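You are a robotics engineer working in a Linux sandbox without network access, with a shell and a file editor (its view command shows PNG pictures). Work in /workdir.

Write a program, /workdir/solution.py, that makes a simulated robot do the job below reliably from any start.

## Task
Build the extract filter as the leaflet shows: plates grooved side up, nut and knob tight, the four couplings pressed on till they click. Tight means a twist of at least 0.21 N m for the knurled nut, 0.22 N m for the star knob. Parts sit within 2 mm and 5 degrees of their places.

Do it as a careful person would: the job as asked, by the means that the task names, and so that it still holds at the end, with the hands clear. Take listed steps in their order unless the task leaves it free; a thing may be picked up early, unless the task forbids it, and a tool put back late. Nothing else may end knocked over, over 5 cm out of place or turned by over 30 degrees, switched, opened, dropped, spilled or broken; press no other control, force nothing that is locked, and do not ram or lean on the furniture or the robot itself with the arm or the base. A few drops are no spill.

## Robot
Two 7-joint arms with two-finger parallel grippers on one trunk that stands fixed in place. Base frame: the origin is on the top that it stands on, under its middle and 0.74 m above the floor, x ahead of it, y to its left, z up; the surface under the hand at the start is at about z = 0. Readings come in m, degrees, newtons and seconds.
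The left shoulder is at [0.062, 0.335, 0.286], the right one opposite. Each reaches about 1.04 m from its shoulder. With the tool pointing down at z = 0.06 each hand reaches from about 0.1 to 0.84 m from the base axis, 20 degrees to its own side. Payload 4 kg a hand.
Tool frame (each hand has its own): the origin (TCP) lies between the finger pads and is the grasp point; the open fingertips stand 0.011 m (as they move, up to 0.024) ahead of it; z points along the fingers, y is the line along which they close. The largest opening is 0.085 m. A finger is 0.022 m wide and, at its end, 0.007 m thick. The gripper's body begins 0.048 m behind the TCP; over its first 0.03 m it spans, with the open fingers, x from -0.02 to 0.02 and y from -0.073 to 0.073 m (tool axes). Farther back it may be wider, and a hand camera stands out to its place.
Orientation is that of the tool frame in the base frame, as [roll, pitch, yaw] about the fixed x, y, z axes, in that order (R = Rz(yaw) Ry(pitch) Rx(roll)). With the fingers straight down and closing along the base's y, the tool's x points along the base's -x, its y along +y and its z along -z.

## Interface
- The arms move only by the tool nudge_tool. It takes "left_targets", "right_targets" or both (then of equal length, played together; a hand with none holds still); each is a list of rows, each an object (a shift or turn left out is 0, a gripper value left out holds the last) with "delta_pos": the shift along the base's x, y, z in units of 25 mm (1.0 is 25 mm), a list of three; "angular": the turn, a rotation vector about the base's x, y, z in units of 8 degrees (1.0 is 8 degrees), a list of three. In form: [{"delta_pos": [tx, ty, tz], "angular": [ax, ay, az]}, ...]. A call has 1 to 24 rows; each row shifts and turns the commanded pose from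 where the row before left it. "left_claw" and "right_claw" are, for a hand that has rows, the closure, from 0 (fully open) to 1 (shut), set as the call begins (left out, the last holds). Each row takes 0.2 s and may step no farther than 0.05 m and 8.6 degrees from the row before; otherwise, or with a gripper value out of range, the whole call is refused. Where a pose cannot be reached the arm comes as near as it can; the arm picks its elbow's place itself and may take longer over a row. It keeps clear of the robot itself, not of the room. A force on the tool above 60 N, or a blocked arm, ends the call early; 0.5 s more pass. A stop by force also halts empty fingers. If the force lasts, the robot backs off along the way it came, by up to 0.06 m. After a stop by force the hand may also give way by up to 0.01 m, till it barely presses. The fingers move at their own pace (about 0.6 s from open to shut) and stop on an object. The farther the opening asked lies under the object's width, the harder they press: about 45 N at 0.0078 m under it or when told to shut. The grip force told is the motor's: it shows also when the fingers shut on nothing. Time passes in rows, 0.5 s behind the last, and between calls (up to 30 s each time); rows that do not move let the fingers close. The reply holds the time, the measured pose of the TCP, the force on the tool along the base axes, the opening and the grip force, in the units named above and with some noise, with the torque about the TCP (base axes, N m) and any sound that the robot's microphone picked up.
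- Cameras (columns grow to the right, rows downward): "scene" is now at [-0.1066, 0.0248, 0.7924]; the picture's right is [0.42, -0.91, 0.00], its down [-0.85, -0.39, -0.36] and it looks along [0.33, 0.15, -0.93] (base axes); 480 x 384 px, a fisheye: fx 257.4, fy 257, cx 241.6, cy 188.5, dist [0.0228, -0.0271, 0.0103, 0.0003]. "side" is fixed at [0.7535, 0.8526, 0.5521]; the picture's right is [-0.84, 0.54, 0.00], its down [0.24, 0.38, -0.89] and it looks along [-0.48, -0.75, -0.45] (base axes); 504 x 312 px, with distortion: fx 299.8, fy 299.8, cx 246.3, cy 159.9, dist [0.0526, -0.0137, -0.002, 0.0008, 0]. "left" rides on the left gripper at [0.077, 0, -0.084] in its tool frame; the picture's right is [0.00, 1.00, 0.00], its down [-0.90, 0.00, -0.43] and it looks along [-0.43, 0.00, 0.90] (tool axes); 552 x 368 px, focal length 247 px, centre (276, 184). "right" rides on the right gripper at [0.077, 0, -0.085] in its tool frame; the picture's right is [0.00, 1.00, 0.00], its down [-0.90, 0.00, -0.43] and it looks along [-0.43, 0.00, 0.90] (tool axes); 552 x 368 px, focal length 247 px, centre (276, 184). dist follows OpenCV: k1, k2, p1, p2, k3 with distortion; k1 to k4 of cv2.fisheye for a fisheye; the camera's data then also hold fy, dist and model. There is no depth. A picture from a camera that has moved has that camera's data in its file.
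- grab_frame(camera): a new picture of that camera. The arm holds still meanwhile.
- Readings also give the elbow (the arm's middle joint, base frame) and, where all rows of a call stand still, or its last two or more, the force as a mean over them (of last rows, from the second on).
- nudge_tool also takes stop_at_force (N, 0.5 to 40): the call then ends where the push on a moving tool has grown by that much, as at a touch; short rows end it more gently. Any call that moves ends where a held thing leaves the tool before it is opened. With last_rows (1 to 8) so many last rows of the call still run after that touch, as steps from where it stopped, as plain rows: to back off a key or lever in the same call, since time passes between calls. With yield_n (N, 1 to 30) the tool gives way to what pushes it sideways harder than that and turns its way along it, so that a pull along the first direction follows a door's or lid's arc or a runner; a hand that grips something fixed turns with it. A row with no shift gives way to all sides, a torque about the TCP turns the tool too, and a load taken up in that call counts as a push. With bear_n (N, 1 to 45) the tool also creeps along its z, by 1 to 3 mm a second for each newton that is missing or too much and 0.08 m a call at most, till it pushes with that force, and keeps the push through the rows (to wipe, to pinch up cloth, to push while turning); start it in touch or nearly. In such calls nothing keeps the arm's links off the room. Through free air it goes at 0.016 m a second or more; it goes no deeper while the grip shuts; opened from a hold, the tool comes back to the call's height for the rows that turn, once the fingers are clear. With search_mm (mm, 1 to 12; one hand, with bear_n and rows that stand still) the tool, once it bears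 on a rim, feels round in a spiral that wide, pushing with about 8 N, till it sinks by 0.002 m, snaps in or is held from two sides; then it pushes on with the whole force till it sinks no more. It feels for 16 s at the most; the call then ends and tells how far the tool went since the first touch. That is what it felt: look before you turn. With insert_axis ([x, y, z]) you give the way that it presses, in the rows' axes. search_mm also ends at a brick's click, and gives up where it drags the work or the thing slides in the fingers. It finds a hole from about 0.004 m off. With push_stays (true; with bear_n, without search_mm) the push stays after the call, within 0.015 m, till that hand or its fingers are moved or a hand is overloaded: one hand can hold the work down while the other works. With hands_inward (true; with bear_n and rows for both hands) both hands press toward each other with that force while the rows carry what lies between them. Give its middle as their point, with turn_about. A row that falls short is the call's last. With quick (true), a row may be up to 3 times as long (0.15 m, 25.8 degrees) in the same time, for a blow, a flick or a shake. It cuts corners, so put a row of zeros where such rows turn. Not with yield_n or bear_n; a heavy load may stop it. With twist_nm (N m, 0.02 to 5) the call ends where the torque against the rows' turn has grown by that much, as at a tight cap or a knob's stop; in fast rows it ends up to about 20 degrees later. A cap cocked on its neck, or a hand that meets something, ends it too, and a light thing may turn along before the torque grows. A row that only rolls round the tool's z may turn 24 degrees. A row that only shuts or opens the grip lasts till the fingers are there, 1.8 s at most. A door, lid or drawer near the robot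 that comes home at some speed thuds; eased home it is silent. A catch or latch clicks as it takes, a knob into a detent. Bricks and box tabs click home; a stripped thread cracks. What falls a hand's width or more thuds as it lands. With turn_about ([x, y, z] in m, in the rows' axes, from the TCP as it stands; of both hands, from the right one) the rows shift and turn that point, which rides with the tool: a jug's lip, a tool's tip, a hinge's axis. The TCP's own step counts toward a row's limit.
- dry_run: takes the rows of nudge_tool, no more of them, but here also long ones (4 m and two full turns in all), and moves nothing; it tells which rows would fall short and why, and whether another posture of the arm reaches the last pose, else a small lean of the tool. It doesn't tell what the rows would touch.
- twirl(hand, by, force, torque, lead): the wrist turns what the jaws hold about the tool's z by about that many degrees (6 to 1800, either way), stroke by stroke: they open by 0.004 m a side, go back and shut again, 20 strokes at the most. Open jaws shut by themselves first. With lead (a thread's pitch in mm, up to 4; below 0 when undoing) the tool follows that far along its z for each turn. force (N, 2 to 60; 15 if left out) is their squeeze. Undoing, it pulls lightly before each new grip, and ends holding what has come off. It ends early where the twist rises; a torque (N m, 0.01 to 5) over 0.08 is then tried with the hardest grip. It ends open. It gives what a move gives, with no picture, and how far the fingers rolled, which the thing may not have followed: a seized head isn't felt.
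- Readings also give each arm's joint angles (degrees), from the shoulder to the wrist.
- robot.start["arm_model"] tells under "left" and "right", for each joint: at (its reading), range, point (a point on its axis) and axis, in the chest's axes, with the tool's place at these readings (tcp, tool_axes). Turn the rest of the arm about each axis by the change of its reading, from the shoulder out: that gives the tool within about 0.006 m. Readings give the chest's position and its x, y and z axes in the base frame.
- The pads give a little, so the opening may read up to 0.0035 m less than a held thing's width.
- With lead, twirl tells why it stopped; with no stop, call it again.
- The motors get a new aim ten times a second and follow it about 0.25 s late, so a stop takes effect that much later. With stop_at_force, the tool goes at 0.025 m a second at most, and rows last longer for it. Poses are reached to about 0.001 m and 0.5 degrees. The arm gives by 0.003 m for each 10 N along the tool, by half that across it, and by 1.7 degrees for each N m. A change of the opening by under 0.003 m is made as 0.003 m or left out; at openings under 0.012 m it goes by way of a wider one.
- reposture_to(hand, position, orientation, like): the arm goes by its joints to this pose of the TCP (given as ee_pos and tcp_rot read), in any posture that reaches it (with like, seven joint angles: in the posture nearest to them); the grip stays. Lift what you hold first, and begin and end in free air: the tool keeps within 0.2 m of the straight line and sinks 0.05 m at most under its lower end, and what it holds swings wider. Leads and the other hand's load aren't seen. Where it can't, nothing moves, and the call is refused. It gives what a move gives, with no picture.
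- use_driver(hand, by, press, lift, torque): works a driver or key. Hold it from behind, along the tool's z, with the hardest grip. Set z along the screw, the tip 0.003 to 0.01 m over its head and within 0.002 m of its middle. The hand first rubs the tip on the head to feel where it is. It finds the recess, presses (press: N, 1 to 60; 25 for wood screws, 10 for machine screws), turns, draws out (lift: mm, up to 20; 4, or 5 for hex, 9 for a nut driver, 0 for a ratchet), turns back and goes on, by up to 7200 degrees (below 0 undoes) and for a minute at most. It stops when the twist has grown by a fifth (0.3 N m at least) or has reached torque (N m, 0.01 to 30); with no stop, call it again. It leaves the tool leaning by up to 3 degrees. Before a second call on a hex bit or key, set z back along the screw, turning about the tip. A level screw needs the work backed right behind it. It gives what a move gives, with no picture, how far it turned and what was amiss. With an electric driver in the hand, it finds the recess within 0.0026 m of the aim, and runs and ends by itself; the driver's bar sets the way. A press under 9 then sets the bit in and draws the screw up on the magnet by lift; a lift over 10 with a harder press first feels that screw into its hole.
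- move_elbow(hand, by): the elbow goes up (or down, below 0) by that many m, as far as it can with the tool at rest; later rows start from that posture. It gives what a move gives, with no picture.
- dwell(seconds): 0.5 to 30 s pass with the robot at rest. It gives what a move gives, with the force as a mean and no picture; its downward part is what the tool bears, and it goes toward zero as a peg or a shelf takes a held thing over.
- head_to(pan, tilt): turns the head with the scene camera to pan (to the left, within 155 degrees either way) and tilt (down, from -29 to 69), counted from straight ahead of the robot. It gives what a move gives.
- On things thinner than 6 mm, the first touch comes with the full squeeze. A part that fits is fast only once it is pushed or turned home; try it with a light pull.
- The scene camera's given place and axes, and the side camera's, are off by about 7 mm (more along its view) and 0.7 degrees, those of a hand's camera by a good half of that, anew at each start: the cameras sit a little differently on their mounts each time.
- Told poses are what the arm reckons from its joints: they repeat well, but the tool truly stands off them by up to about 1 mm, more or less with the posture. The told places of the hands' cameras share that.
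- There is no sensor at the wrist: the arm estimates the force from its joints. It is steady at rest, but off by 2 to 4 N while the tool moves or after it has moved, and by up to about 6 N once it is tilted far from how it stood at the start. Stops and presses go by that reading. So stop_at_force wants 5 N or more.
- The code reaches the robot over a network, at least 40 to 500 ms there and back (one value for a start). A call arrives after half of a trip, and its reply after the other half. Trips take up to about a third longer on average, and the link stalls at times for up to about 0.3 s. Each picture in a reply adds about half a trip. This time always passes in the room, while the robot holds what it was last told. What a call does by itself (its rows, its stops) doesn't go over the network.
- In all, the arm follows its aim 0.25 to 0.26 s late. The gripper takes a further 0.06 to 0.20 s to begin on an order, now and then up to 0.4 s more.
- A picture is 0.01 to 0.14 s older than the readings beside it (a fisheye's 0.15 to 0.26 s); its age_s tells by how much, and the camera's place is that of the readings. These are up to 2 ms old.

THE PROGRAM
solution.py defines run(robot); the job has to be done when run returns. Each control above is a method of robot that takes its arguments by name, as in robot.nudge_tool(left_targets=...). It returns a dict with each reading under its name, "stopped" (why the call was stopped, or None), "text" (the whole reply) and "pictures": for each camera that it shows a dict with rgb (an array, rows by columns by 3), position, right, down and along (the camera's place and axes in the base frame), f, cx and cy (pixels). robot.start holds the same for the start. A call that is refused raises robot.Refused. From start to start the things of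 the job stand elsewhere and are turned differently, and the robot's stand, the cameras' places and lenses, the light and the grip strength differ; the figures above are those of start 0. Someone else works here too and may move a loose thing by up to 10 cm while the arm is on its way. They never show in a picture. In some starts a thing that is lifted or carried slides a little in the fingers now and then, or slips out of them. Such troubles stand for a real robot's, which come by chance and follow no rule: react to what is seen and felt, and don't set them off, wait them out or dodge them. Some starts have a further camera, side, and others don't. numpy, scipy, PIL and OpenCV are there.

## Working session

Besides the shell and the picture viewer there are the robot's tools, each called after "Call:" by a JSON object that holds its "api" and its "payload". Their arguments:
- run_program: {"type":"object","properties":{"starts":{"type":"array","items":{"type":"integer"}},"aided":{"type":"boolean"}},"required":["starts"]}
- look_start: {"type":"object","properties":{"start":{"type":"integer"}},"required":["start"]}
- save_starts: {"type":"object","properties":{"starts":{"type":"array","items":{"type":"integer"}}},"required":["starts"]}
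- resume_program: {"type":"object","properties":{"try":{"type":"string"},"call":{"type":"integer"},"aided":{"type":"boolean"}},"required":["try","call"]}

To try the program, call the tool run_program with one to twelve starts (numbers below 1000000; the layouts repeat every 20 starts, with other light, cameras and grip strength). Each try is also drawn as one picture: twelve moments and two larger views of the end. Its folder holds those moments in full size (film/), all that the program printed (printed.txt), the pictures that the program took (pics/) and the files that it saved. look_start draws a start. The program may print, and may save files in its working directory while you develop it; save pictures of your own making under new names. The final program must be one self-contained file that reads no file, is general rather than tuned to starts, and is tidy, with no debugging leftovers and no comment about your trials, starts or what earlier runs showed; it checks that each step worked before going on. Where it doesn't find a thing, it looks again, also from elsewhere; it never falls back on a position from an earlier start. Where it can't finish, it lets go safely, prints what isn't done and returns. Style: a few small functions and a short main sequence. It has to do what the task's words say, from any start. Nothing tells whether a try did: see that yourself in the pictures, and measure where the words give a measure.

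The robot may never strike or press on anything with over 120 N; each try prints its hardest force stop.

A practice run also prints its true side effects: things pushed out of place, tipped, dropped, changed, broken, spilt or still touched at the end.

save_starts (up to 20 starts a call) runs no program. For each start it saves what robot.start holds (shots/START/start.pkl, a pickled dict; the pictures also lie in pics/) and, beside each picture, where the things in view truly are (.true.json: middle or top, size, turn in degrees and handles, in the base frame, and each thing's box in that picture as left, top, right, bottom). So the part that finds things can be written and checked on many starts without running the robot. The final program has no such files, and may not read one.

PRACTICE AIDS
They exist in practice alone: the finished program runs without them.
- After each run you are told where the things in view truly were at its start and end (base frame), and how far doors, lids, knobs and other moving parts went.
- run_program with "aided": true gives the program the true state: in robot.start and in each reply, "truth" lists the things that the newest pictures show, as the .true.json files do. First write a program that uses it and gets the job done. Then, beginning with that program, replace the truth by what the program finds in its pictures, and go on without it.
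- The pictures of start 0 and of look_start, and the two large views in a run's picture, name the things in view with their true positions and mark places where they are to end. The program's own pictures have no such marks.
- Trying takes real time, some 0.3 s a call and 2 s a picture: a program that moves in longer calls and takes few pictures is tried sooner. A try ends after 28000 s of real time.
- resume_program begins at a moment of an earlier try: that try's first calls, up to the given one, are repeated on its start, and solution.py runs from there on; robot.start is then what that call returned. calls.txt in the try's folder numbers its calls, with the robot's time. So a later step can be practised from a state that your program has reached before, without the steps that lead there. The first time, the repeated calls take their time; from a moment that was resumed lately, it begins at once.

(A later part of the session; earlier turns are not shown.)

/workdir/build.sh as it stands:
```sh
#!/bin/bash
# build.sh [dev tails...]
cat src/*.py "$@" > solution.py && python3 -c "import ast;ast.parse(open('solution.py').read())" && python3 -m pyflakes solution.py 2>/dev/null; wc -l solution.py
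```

```bash
cd /workdir; cat src/e_steps.py
```

```text
# ---------------------------------------------------------------- taking parts up and setting them down

GAPE = 0.012  # how much wider than a part the fingers open


def lean_of(part, axes):
    """The hand's tilt once the part, taken in this attitude, stands upright."""
    x, _, z = part.axis @ axes
    return round(np.degrees(np.arctan2(x, -z)))


def grip_position(part, axes):
    """The TCP that puts the lowest corner of the fingertips at the part's grip."""
    corner = part.foot + part.kind.tips * part.axis
    if not part.upright():
        corner[2] = max(corner[2] - 0.009, part.bottom() + 0.002)
    return corner - axes @ [-0.011 * np.clip(axes[2, 0] / 0.25, -1, 1), 0, tip_reach(part.kind.width)]


def placing(table, hand, seated, lean):
    """Ease and attitude of the best way to hold a part in its seat at that lean."""
    boxes = table.boxes(hand, seated)
    ways = [(hand.ease(grip_position(seated, axes), axes, seated.kind.width + GAPE, boxes), axes)
            for axes in (facing(yaw, lean) for yaw in range(-180, 180, 10))]
    return max(ways, key=lambda way: way[0] + 15 * (way[0] > 5) * np.allclose(way[1], hand.rod_axes))


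def taking(table, parts, ease_after=None):
    """Ease, hand, part and attitude of the best way to take one of these parts, given the ease of each hand's leans."""
    ways = []
    for hand, part in itertools.product(table.hands, parts):
        boxes = table.boxes(hand, part)
        yaws = range(-180, 180, 10) if abs(part.axis[2]) > 0.99 else part.kind.yaws
        for yaw, tilt in itertools.product(yaws, part.kind.tilts):
            axes = facing(yaw + bearing(part.axis), tilt)
            after = ease_after(hand, lean_of(part, axes)) if ease_after else (20 if part.kind in KIT else 14) - abs(tilt) / 5
            if after > 0:
                ease = hand.ease(grip_position(part, axes), axes, part.kind.width + GAPE, boxes)
                across = max(0, -hand.mirror * part.foot[1] - 0.1)
                failures = sum(other is hand and angle_between(axes, tried) < 25 for other, tried in table.failed)
                ways.append((min(ease, after) + 0.05 * ease - 20 * across - 5 * failures, hand, part, axes))
    return max(ways, key=lambda way: way[0], default=(-np.inf,) * 4)


def grip(hand, kind):
    """Closes the fingers on a part; on a soft one only as far as it takes to feel it."""
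    for overlap in (0.0012, 0.0018, 0.0024) if kind.soft else (0.01,):
        hand.open(kind.width - overlap)
        if 1 < hand.squeeze < (10 if kind.soft else np.inf) and not hand.reply["stopped"]:
            return
        hand.open(kind.width + GAPE)
    raise Setback(f"the fingers got no hold on the {kind.name}")


def sight(picture, part):
    """The part as this picture from above shows it."""
    seen = fit(picture, part, 0.008)
    if seen.match < 0.45:
        require(is_there(picture, part), f"the {part.kind.name} is not where it was")
        return part
    return fit(picture, laid_out(picture, part.kind, seen.middle())) if part.kind.lies else seen


def take(table, hand, part, axes):
    """Looks at the part from above, takes it and lifts it. A tumbled part has just been seen from all sides."""
    kind = part.kind
    table.failed.append((hand, axes))
    hand.open(kind.width + GAPE)
    table.go(hand, grip_position(part, axes) + 0.07 * UP, axes)
    seen = part if part.tumbled() else sight(hand.look(), part)
    axes = turn("Z", bearing(seen.axis) - bearing(part.axis)) @ axes
    position = grip_position(seen, axes)
    if hand.move(position + 0.03 * UP, axes, stop_at_force=TOUCH):
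        hand.move(position, axes, stop_at_force=TOUCH)
    require(np.linalg.norm(hand.position - position) < 0.003, f"the hand did not get down to the {kind.name}")
    require(part.tumbled() or is_there(hand.look(), seen), f"the {kind.name} has moved")
    grip(hand, kind)
    table.loose = [other for other in table.loose if apart(other, part) > 0.005]
    hand.hold(seen)
    square = hand.load.axis * (Y if abs(hand.load.axis[1]) > 0.5 else 1 - Y)  # the fingers square and centre it
    hand.load.axis = square / np.linalg.norm(square)
    hand.load.foot[1] = -kind.tips * hand.load.axis[1]
    hand.taken_with = axes
    hand.check_grip()
    hand.rise(0.04)
    table.failed.pop()


def let_go(hand):
    kind, hand.load = hand.load.kind, None
    hand.open(kind.width + GAPE)
    hand.rise(0.06)


def set_down(table, hand, ease_after=None):
    """Puts the held part on a free spot, if asked on the one where it is then taken best."""
    spots = np.array([[x, y, 0, 0] for x in np.arange(0.2, 0.46, 0.04) for y in np.arange(-0.4, 0.41, 0.04)])
    room = distances(table.boxes(hand), spots).min(axis=1) + 0.1 * hand.mirror * spots[:, 1]
    ways = []
    for place, yaw in itertools.product(spots[np.argsort(-room)[:30:3], :3], range(0, 360, 30)):
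        axes = turn("Z", yaw) @ hand.taken_with
        part = hand.load.turned(axes)
        position = place - at_height(part.middle(), part.bottom())
        part = replace(part.moved(position), kind=KINDS[part.kind.name])
        ease = min(hand.ease(position, axes, part.kind.width + GAPE, table.boxes(hand)),
                   2000 * (distances(table.boxes(hand), np.array([[*place, part.radius()]])).min() - 0.01))
        if ease > 0 and ease_after and (yaw % 90 == 0 or not part.upright()):
            ease = np.clip(taking(table, [part], ease_after)[0], -20, ease) + 100
        ways.append((ease, position, axes, part))
    _, position, axes, part = max(ways, key=lambda way: way[0])
    table.go(hand, position + 0.04 * UP, axes)
    hand.move(position, stop_at_force=TOUCH)
    let_go(hand)
    table.loose.append(part)


def taking_anyhow(table, parts):
    """The best way to take one of these parts only to move it: lying ones also by their ends, tails by their barbs."""
    kind = parts[0].kind
    by_ends = replace(kind, width=kind.height, tips=kind.height / 2, yaws=(90, -90), tilts=(0, 30, -30, 40, -40, 50, -50))
    by_barb = replace(kind, width=0.009, tips=0.038, tilts=(0,))
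    grips = [by_ends] * (kind.height + GAPE < WIDEST) + [by_barb] * kind.lies
    return taking(table, parts + [replace(part, kind=grip) for part in parts if abs(part.axis[2]) < 0.5 for grip in grips])


def make_room(table):
    """Moves aside the parts that the growing filter would hem in."""
    later = copy(table)
    later.loose = [Part(kind, port_seat(table, table.rod, kind)) for kind in (GAUGE, CAP)]
    later.fixed = table.fixed + bell_boxes(table)
    for part in list(table.loose):
        if np.linalg.norm(part.foot - table.rod) < 0.15 and taking_anyhow(later, [part])[0] < EASY + 2:
            ease, hand, *way = taking_anyhow(table, [part])
            if ease > 0:
                take(table, hand, *way)
                set_down(table, hand, lambda _, lean: 20 * (lean in part.kind.leans))


def fetch(table, seated):
    """Takes up a part in a grip that suits its seat, moving it first if it lies awkwardly; gives the hand."""
    kind = seated.kind
    eases = {(hand, lean): placing(table, hand, seated, lean)[0] for hand in table.hands for lean in kind.leans}

    def ease_after(hand, lean):
        return min(eases.get((hand, lean), 0), 12 if lean == kind.leans[0] or kind.lies else 7)

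    for _ in range(3):
        parts = [part for part in table.loose if part.kind is kind]
        require(parts, f"no {kind.name} is to be seen")
        direct = taking(table, parts, ease_after)
        anyhow = direct if direct[0] > EASY or kind is PAD else taking_anyhow(table, parts)
        require(anyhow[0] > OUT_OF_REACH, f"the {kind.name} is out of reach")
        if direct[0] > min(EASY, anyhow[0] - 3):
            take(table, *direct[1:])
            return direct[1]
        take(table, *anyhow[1:])
        set_down(table, anyhow[1], ease_after)
    raise Setback(f"there is no room to take the {kind.name}")


# ---------------------------------------------------------------- fitting them

def line_up(table, hand, seat, height):
    """Brings the held part upright over its seat, going by how the camera shows it in the fingers."""
    kind = hand.load.kind
    axes = placing(table, hand, Part(kind, seat), min(kind.leans, key=lambda lean: abs(lean - lean_of(hand.load, np.eye(3)))))[1]
    table.go(hand, at_height(seat, height + 0.02) - axes @ hand.load.foot, axes)
    seen = fit(hand.look(), hand.held(), 0.006, level=False)
    if seen.match > 0.35:
        hand.hold(seen)
    hand.move(at_height(seat, height + 0.012) - axes @ hand.load.foot, axes)


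def lower(hand, seat, ledges):
    """Lowers the held part over the rod, slowly past each ledge, and feels for the hole where it catches."""
    stages = [stage for ledge in ledges for stage in ((ledge + 0.008, 0.045), (ledge + 0.005, 0.002),
                                                      (ledge + 0.002, 0.002), (ledge - 0.004, 0.001))]
    for height, step in stages + [(seat[2], 0.045)] * 2:
        if hand.held().foot[2] > height + 0.0015 and not hand.carry(at_height(seat, height), step):
            if hand.held().foot[2] > seat[2] + 0.002:
                hand.feel(8)
                seat = at_height(hand.held().foot, seat[2])
    return hand.held().foot[2] < seat[2] + 0.004


def bring_to_rod(table, kind, height):
    """Fetches a part and lines it up over the rod; gives the hand and the seat."""
    hand = fetch(table, Part(kind, at_height(table.rod, height)))
    seat = at_height(hand.rod, height - min(0, kind.tips - 0.001))
    line_up(table, hand, seat, ROD_TIP)
    return hand, seat


def slide_on(table, kind, height, ledges):
    hand, seat = bring_to_rod(table, kind, height)
    require(lower(hand, seat, ledges), f"the {kind.name} did not go down to its place")
    return hand


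def push_down(hand, disc):
    """Follows a disc down the rod with the fingertips, till they feel it in its seat."""
    hand.load = None
    hand.open(0.07)
    hand.rise(0.025)
    hand.open(0.04)
    position = grip_position(replace(disc, kind=replace(disc.kind, width=0.04, tips=disc.kind.height)), hand.axes)
    hand.move(position + 0.005 * UP, stop_at_force=TOUCH)
    hand.move(position - 0.008 * UP, step=0.001, stop_at_force=TOUCH)
    seated = abs(hand.position[2] - position[2]) < 0.0028
    hand.move(at_height(hand.position, ROD_TIP))
    require(seated, f"the {disc.kind.name} is not in its seat")


def stack(table, kind):
    height = STACK_SEAT + sum(done.height for done in KIT[:len(KIT) - len(table.to_do)])
    table.fixed.append(box(table.rod, height, kind.width / 2))
    if kind is PAD and all(part.kind is not PAD for part in table.loose):
        let_go(slide_on(table, STRAY_PAD, SHOULDER - 0.009, (SHOULDER,)))  # any deeper, the rod would meet the palm
        return
    hand, seat = bring_to_rod(table, kind, height + 0.001)
    with suppress(Setback):  # a disc that leaves the fingers now stays on the rod
        if lower(hand, seat, (SHOULDER,)):
            let_go(hand)
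            return
    require(not hand.load or hand.held().foot[2] < SHOULDER - 0.006, f"the {kind.name} did not pass the rod's shoulder")
    push_down(hand, Part(kind, at_height(seat, height)))


def start_thread(hand):
    """Feels for the thread and turns the held part a little; tells whether a light pull then finds it fast."""
    above = hand.position + 0.002 * UP, hand.axes
    hand.feel(8)
    hand.play([{"angular": list(hand.axes[:, 2] * 20 / 8)}] * 3, bear_n=6)
    turned = hand.position, hand.axes
    hand.move(hand.position + 0.005 * UP, step=0.001, stop_at_force=12)
    fast = hand.position[2] < turned[0][2] + 0.001
    hand.move(*(turned if fast else above))
    return fast


def tighten(hand):
    """Screws the held part down till the twist rises."""
    kind, turned = hand.load.kind, 0
    hand.load, start = None, hand.position
    for _ in range(6):
        hand.read(hand.robot.twirl(hand=hand.side, by=1080, lead=1, torque=0.34))
        turned += hand.reply.get("fingers rolled", 0)
        if hand.reply["stopped"]:
            break
        hand.move(at_height(hand.position, start[2] - min(0.004, turned / 500000)), stop_at_force=TOUCH)
    tight = "twist" in str(hand.reply["stopped"]) and turned > 360
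    hand.rise(0.08)
    require(tight, f"the {kind.name} did not get tight")


def screw_nut(table, kind):
    hand = slide_on(table, kind, SHOULDER - 0.004, (SHOULDER,))
    if not any(start_thread(hand) for _ in range(3)) or hand.held().foot[2] < SHOULDER - 0.008:
        # It looks alike from both sides, but takes the thread only from one.
        hand.move(at_height(hand.position, ROD_TIP + 0.05))
        set_down(table, hand)
        stand_up(table, turn_up(table, table.loose.pop().upended()))
        raise Setback("the nut did not take the thread")
    tighten(hand)


def bell_boxes(table):
    return [box(table.rod, 0.15, BELL.circles[0][0]), box(table.rod, 0.2, 0.02)]


def set_bell(table, kind):
    let_go(slide_on(table, kind, BASE_TOP, ()))
    table.fixed += bell_boxes(table)


def set_washer(table, kind):
    height = BASE_TOP + BELL.height
    hand = slide_on(table, kind, height + 0.001, (ROD_TIP,))
    let_go(hand)
    require(fit(hand.look(), Part(kind, at_height(hand.rod, height)), 0.008).match > 0.3, "the washer is not on the bell")


def screw_knob(table, kind):
    hand = slide_on(table, kind, ROD_TIP - 0.002, ())
    require(any(start_thread(hand) for _ in range(3)), "the knob did not take the thread")
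    tighten(hand)


def port_seat(table, rod, kind):
    return at_height(rod + PORTS[kind] * table.along, PORT_SEAT)


def click_home(table, hand, seated):
    """Presses on a coupling's top with the shut fingertips, a little harder each time; tells whether it clicked."""
    top = Part(FINGERTIPS, seated.foot + seated.kind.height * UP)
    _, axes = max((placing(table, hand, top, lean) for lean in (0, 15, -15, 30)), key=lambda way: min(way[0], 8))
    position = grip_position(top, axes)
    hand.open(0)
    table.go(hand, position + 0.04 * UP, axes)
    hand.move(position + 0.012 * UP, axes, stop_at_force=TOUCH)
    for _ in range(16):
        if "snap" in hand.sounds or hand.force[2] > 50 or hand.position[2] < position[2] - 0.006:
            break
        shift = at_height((position - hand.position) / 3, -0.003)
        hand.play([{"delta_pos": list(shift / 3 / 0.025)}] * 3)
    hand.rise(0.07)
    return "snap" in hand.sounds


def press_on(table, kind):
    """Sets a coupling on its spigot and presses it till it clicks."""
    hand = fetch(table, Part(kind, port_seat(table, table.rod, kind)))
    seated = Part(kind, port_seat(table, hand.rod, kind))
    line_up(table, hand, seated.foot, SPIGOT_TOP)
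    hand.sounds = ""
    hand.carry(at_height(seated.foot, SPIGOT_TOP + 0.003))
    hand.carry(seated.foot + 0.004 * UP, 0.002)
    for _ in range(2):
        if hand.held().foot[2] > SPIGOT_TOP - 0.004:
            hand.feel(10)
    require(hand.held().foot[2] < SPIGOT_TOP - 0.002, f"the {kind.name} did not go onto its spigot")
    let_go(hand)
    table.fixed.append(part_box(seated))
    require("snap" in hand.sounds or any(click_home(table, hand, seated) for _ in range(3)), f"the {kind.name} did not click")


STEPS = {**dict.fromkeys(STACK, stack), NUT: screw_nut, BELL: set_bell, WASHER: set_washer, KNOB: screw_knob,
         **dict.fromkeys(PORTS, press_on)}


def clear_hands(table):
    """Sets down whatever a hand still holds and parks both."""
    for hand in table.hands:
        if not hand.load:
            hand.open(hand.opening + GAPE)
        if hand.position[2] < 0.3:
            hand.move(hand.position + 0.08 * UP, stop_at_force=20)
        table.park(hand)
        if hand.load:
            set_down(table, hand)
            table.park(hand)
        hand.open(WIDEST)


def righting(_, lean):
    """What a grip at that lean is worth: most if the hand can then turn the part upright, little if hardly at all."""
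    return np.interp(abs(lean - 10), [0, 50, 51, 135, 136], [13, 12, 4, 3, 0.5])


def turn_up(table, part):
    """Takes a fallen part, turns it as far toward upright as the hand can and sets it down; gives it as it was let go."""
    if part.axis[2] < -0.9:
        part = Part(replace(part.kind, tips=0.003, width=2 * part.kind.circles[0][0]), part.foot, -UP)
    direct = taking(table, [part], righting)
    ease, hand, *way = direct if direct[0] > 0 else taking_anyhow(table, [part])
    require(ease > OUT_OF_REACH, f"the fallen {part.kind.name} is out of reach")
    take(table, hand, *way)
    if not hand.load.axis[1]:
        hand.taken_with = facing(0, np.clip(lean_of(hand.load, np.eye(3)), -40, 60))
    set_down(table, hand, None if hand.load.turned(hand.taken_with).upright() else righting)
    return table.loose.pop()


def stand_up(table, guess):
    """Looks closely at a part and turns it up till it stands as it should; tells whether it then does."""
    for _ in range(5):
        part = table.look_closely(replace(guess, kind=fallen(guess.kind)))
        if part.match < 0.45:
            break
        if part.upright():
            table.note(Part(KINDS[part.kind.name], part.foot))
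            return True
        guess = turn_up(table, part)
    return False


def recover(table, kind):
    """Seeks a part that has strayed at the likeliest places that are left."""
    sighted = gather(table.overview, [kind], table.loose)[len(table.loose):]
    places = [part.middle() for part in sighted] + clues(table.overview, kind)
    for _ in range(3):
        ruled_out = table.taken_up() + [box(place, 0, 0.03) for sought, place in table.searched if sought is kind]
        places = [place for place in places if abs(place - table.rod)[0] < 0.4 and abs(place - table.rod)[1] < 0.58
                  and distances(ruled_out, np.array([[*place[:2], -1, 0]])).min() > 0]
        if not places or stand_up(table, standing(fallen(kind), places[0])):
            return
        table.searched.append((kind, places[0]))


def look_again(table):
    """Checks where the loose parts are, and searches for those that have left their places."""
    pictures = table.sweep()
    table.loose = [part for part in table.loose if not part.tumbled() and has_stayed(pictures, part)]
    for tail in gather(pictures, [kind for kind in table.missing() if kind.lies], table.loose)[len(table.loose):]:
        table.note(tail.moved(TRAY_TOP * UP))
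    for kind in sorted(table.missing(), key=lambda kind: -kind.height):
        if not kind.lies:
            recover(table, kind)


def persist(table, step, *arguments):
    """Does a step; after a setback it looks at the table anew and begins again. Tells whether it was done."""
    table.failed, table.searched = [], []
    for attempt in range(8):
        try:
            if attempt:
                clear_hands(table)
                if table.along is not None and step is not clear_hands:
                    look_again(table)
            step(table, *arguments)
            return True
        except (Setback, table.hands[0].robot.Refused) as setback:
            print("Setback:", setback)
    return False


def run(robot):
    table = Table(robot)
    if persist(table, Table.get_bearings):
        persist(table, make_room)
        while table.to_do and persist(table, STEPS[table.to_do[0]], table.to_do[0]):
            table.to_do.pop(0)
    persist(table, clear_hands)
    if table.to_do:
        print("Not fitted:", ", ".join(kind.name for kind in table.to_do))
```

```bash
cd /workdir; cat dev/log.py dev/drop.py; cat tmp/fake2.py
```

```text
# ---- development logging
np.set_printoptions(suppress=True, precision=4, linewidth=200)
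import time as _time
_LOG = open('log.txt', 'w'); _N = [0]; _QUIET = False
def _log(*a): print(_N[0], *a, file=_LOG, flush=True)
def _wrap(owner, name, show):
    f = getattr(owner, name) if not isinstance(owner, dict) else owner[name]
    def g(*a, **k):
        r = f(*a, **k)
        try:
            s = show(r, *a, **k)
            if s: _log(name, *s)
        except Exception as e: _log(name, 'LOGERR', e)
        return r
    owner.__setitem__(name, g) if isinstance(owner, dict) else setattr(owner, name, g)
def _yt(ax): return 'yaw %d tilt %d' % (bearing(ax[:, 1]) - 90, np.degrees(np.arctan2(ax[2, 0], -ax[2, 2])))
def _st(h):
    r = h.reply; s = h.side
    return [s[0], r['time_s'], h.position, _yt(h.axes), 'F', r[s + '_contact_force'], 'op', h.opening, r[s + '_finger_force'], ('foot %s' % h.held().foot) if h.load else '', str(r['stopped'] or '')[:60], r.get('heard', '')]
_wrap(Hand, 'play', lambda r, h, rows, **k: _st(h) + [len(rows), list(k)])
_wrap(Hand, 'reposture', lambda r, h, *a: _st(h) + [h.joints])
_wrap(Hand, 'travel', lambda r, h, p, ax, b: [h.joints, h.posture(p, ax)[0].round()])
_G = globals()
_wrap(_G, 'taking', lambda r, t, parts, e=None: [round(r[0], 1)] + ([r[1].side, r[2].kind.name, r[2].foot, _yt(r[3])] if np.isfinite(r[0]) else []))
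_wrap(_G, 'placing', lambda r, t, h, s, l: [h.side, round(r[0], 1), _yt(r[1])])
_wrap(_G, 'calibrate', lambda r, h, *a: [h.side, h.mount[:3] * 1000, np.degrees(h.mount[3:]), bearing(r)])
_wrap(Table, 'sight_rod', lambda r, t, h, p: [h.side, h.rod])
_wrap(_G, 'gather', lambda r, *a: ['\n   %s %s %d %.2f' % (p.kind.name, p.foot, bearing(p.axis), p.match) for p in r])
_wrap(Table, 'take_stock', lambda r, t, p: ['rod', t.rod, 'edge %.3f' % (t.furniture[0][1] + .5), 'leaflet', np.array(t.furniture[2])[:4]])
_wrap(Table, 'look_closely', lambda r, t, g: [r.kind.name, g.middle(), '=>', r.middle(), r.axis, round(r.match, 2)])
_wrap(_G, 'start_thread', lambda r, h: [r, h.joints[6]])
_wrap(_G, 'has_stayed', lambda r, P, p: [] if r else [p.kind.name, p.foot, 'GONE'])
_fit = fit
def fit(picture, part, *a, **k):
    import sys
    r = _fit(picture, part, *a, **k); who = sys._getframe(1).f_code.co_name
    if who not in ('spot', 'calibrate', '<listcomp>', '<genexpr>'):
        _log('fit', who, part.kind.name, r.foot, 'shift mm', ((r.foot - part.foot) * 1000).round(1), 'match %.2f' % r.match)
        im = picture.rgb[:, :, ::-1].copy(); cv2.polylines(im, [(picture.outline(r) * 16).astype('i4')], True, (255, 0, 255), 1, cv2.LINE_AA, 4)
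        cv2.imwrite('fit_%03d.jpg' % _N[0], im)
    return r
_run = run
def run(robot):
    class Counting:
        def __getattr__(s, n):
            f = getattr(robot, n)
            if n in ('start', 'Refused'): return f
            def g(**k):
                _N[0] += 1; r = f(**k)
                if n == 'twirl': _log('twirl', r.get('fingers rolled'), r['stopped'], r[k['hand'] + '_ee_pos'], r.get('heard', ''))
                return r
            return g
    _print = print
    def p(*a, **k):
        if 'file' not in k: (_QUIET and a[0] == 'Setback:') or _print(_N[0], *a); _print(_N[0], '!!!', *a, file=_LOG, flush=True)
        else: _print(*a, **k)
    _G['print'] = p
    _run(Counting())
_persist = persist
def persist(table, step, *a):
    ok = _persist(table, step, *a)
    if not ok: print('SKIPPED', a[0].name if a else step.__name__)
    return ok or bool(a)


_STEP = [None]; _DONE = set(); _TRUTH = {}; _rng = np.random.default_rng(5); _D = open('drops.txt', 'w')
def _d(*a): print(_N[0], *a, file=_D, flush=True)
_travel = Hand.travel
def _dtravel(self, position, axes, boxes):
    if self.load and _STEP[0] is not None and _STEP[0] not in _DONE and self.load.kind.name in _KINDS:
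        _DONE.add(_STEP[0]); _KINDS.discard(self.load.kind.name); rows = self.rows(self.route(position, axes, boxes, 0)); kind = self.load.kind
        k = int(_rng.integers(0, max(1, min(_KMAX, int(len(rows) * .7) - 3))))
        if k: self.play(rows[:k])
        h = self.held().foot; self.load = None
        self.play(rows[k:k + 3], **{self.side + '_claw': 1 - (kind.width + .006) / WIDEST})
        self.open(kind.width - .01); _d('DROP', kind.name, h.round(3)); _TRUTH['wait'] = kind.name
        raise Setback('test drop ' + kind.name)
    return _travel(self, position, axes, boxes)
Hand.travel = _dtravel
_KINDS = set(KINDS) - {STRAY_PAD.name, ORANGE.name, DISC.name, RED_TAIL.name}; _KMAX = 12
_persist2 = persist
def persist(table, step, *a):
    _STEP[0] = len(table.to_do) if a else None
    if not _DONE: _G['_rng'] = np.random.default_rng(int(abs(table.hands[0].position[0]) * 1e4) + (int(table.rod[0] * 1e5) if table.rod is not None else 0))
    n = _N[0]; ok = _persist(table, step, *a)
    if a: _d('STEP', a[0].name, 'ok' if ok else 'FAILED', 'calls', _N[0] - n)
    return ok or bool(a)
def _look(self):
    r = self.robot.grab_frame(camera=self.side)
    def walk(t):
        if isinstance(t, dict):
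            if 'name' in t and 'centre' in t: _TRUTH.setdefault('now', {})[(t['name'], tuple(t['centre']))] = t
            else: walk(list(t.values()))
        elif isinstance(t, (list, tuple)):
            for x in t: walk(x)
    walk(r.get('truth'))
    return Picture(r['pictures'][self.side], self)
Hand.look = _look
_closely = Table.look_closely
def _dclosely(self, guess):
    kind, place = guess.kind, guess.middle()
    _TRUTH['now'] = {}; n = _N[0]; p = _closely(self, guess)
    near = [(k[0], k[1], t.get('tilt')) for k, t in _TRUTH['now'].items() if np.linalg.norm((place - k[1])[:2]) < .045]
    _d('  LOOK', n, kind.name, p.middle().round(3), 'tilt %d match %.2f' % (np.degrees(np.arccos(np.clip(p.axis[2], -1, 1))), p.match), near[:3])
    return p
Table.look_closely = _dclosely
_again = look_again
def look_again(table):
    _TRUTH['now'] = {}; _again(table); _d('  AGAIN missing', [k.name for k in table.missing()])
_QUIET = True
src=open('tmp/fake.py').read().split("_st0=start_thread")[0]; exec(src)
def is_there(pic,p): r.next=p.kind.width; return True
rng=np.random.default_rng(1)
for kind,tilt in ((KNOB,66),(KNOB,180),(GAUGE,68),(GAUGE,180),(CAP,90),(CAP,180),(BELL,90),(GREEN,180),(GREEN,90),(PAD,20),(PAD,90),(NUT,90),(WASHER,90)):
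    keep=list(t.loose); me=[p for p in t.loose if p.kind is kind][0]; t.loose.remove(me); K=fallen(kind)
    p=Part(K,np.array([.42,-.1,0]),turn('ZY',[rng.uniform(0,360),tilt])@UP); p=p.moved(-p.bottom()*UP); s='%s %d:'%(kind.name,tilt)
    for i in range(4):
        if p.upright(): break
        keep2=[]; o=set_down
        def set_down(table,hand,e=None):
            s0=' lean %d'%lean_of(hand.load,np.eye(3)); o(table,hand,e); keep2.append((s0,table.loose[-1]))
        try: turn_up(t,p)
        except Setback as e: s+=' '+str(e); break
        finally: set_down=o
        s0,q=keep2[0]; a=np.degrees(np.arccos(np.clip(q.axis[2],-1,1))); s+=s0+' -> tilt %d z %.3f'%(a,q.bottom())
        ax=UP if a<15 else turn('ZY',[bearing(q.axis),66 if kind in (KNOB,GAUGE) else 90])@UP
        p=Part(K,q.foot,ax); p=p.moved(-p.bottom()*UP)
    print(s); t.loose=keep
# nut that does not take the thread
table=t; start_thread=lambda h:False; Table.look_closely=lambda s,g:replace(g,axis=UP if g.axis[2]>.9 else turn('ZY',[bearing(g.axis),90])@UP,match=1); Table.look_closely
try: screw_nut(t,NUT)
except Setback as e: print(e,[(p.foot.round(3),p.axis.round(2)) for p in t.loose if p.kind is NUT], t.missing())
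```

```bash
cd /workdir; export OMP_NUM_THREADS=1; sed -i 's/^def is_there(pic,p): r.next=p.kind.width; return True/_g=grip\ndef grip(h,k): r.next=k.width; return _g(h,k)/' tmp/fake2.py; timeout 400 python3 tmp/fake2.py 30 2>&1 | tail -15
```

```text
star knob 66: lean 31 -> tilt 0 z 0.000
star knob 180: lean 140 -> tilt 80 z 0.000 lean 26 -> tilt 0 z -0.000
gauge 68: lean -83 -> tilt 43 z -0.007 lean 31 -> tilt 0 z -0.000
gauge 180: lean 140 -> tilt 80 z -0.005 lean -106 -> tilt 65 z -0.010 lean 26 -> tilt 0 z -0.000
drain cap 90: lean 50 -> tilt 0 z -0.000
drain cap 180: lean 140 -> tilt 80 z 0.000 lean -125 -> tilt 84 z -0.000 lean 55 -> tilt 0 z -0.000
bell 90: lean 60 -> tilt 0 z -0.000
green plate 180: lean 140 -> tilt 80 z 0.000 lean -120 -> tilt 80 z -0.000 lean 55 -> tilt 0 z -0.000
green plate 90: lean 60 -> tilt 0 z 0.000
filter pad 20: lean 20 -> tilt 0 z -0.000
filter pad 90: lean 90 -> tilt 30 z 0.000 lean -105 -> tilt 65 z 0.000 lean -105 -> tilt 65 z 0.000 lean -105 -> tilt 65 z 0.000
knurled nut 90: lean 60 -> tilt 0 z -0.000
sealing washer 90: lean 60 -> tilt 0 z 0.000
the nut did not take the thread [(array([ 0.4, -0.4,  0. ]), array([0., 0., 1.]))] []
```

```bash
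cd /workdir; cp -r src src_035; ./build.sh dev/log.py
```

```text
1361 solution.py
```

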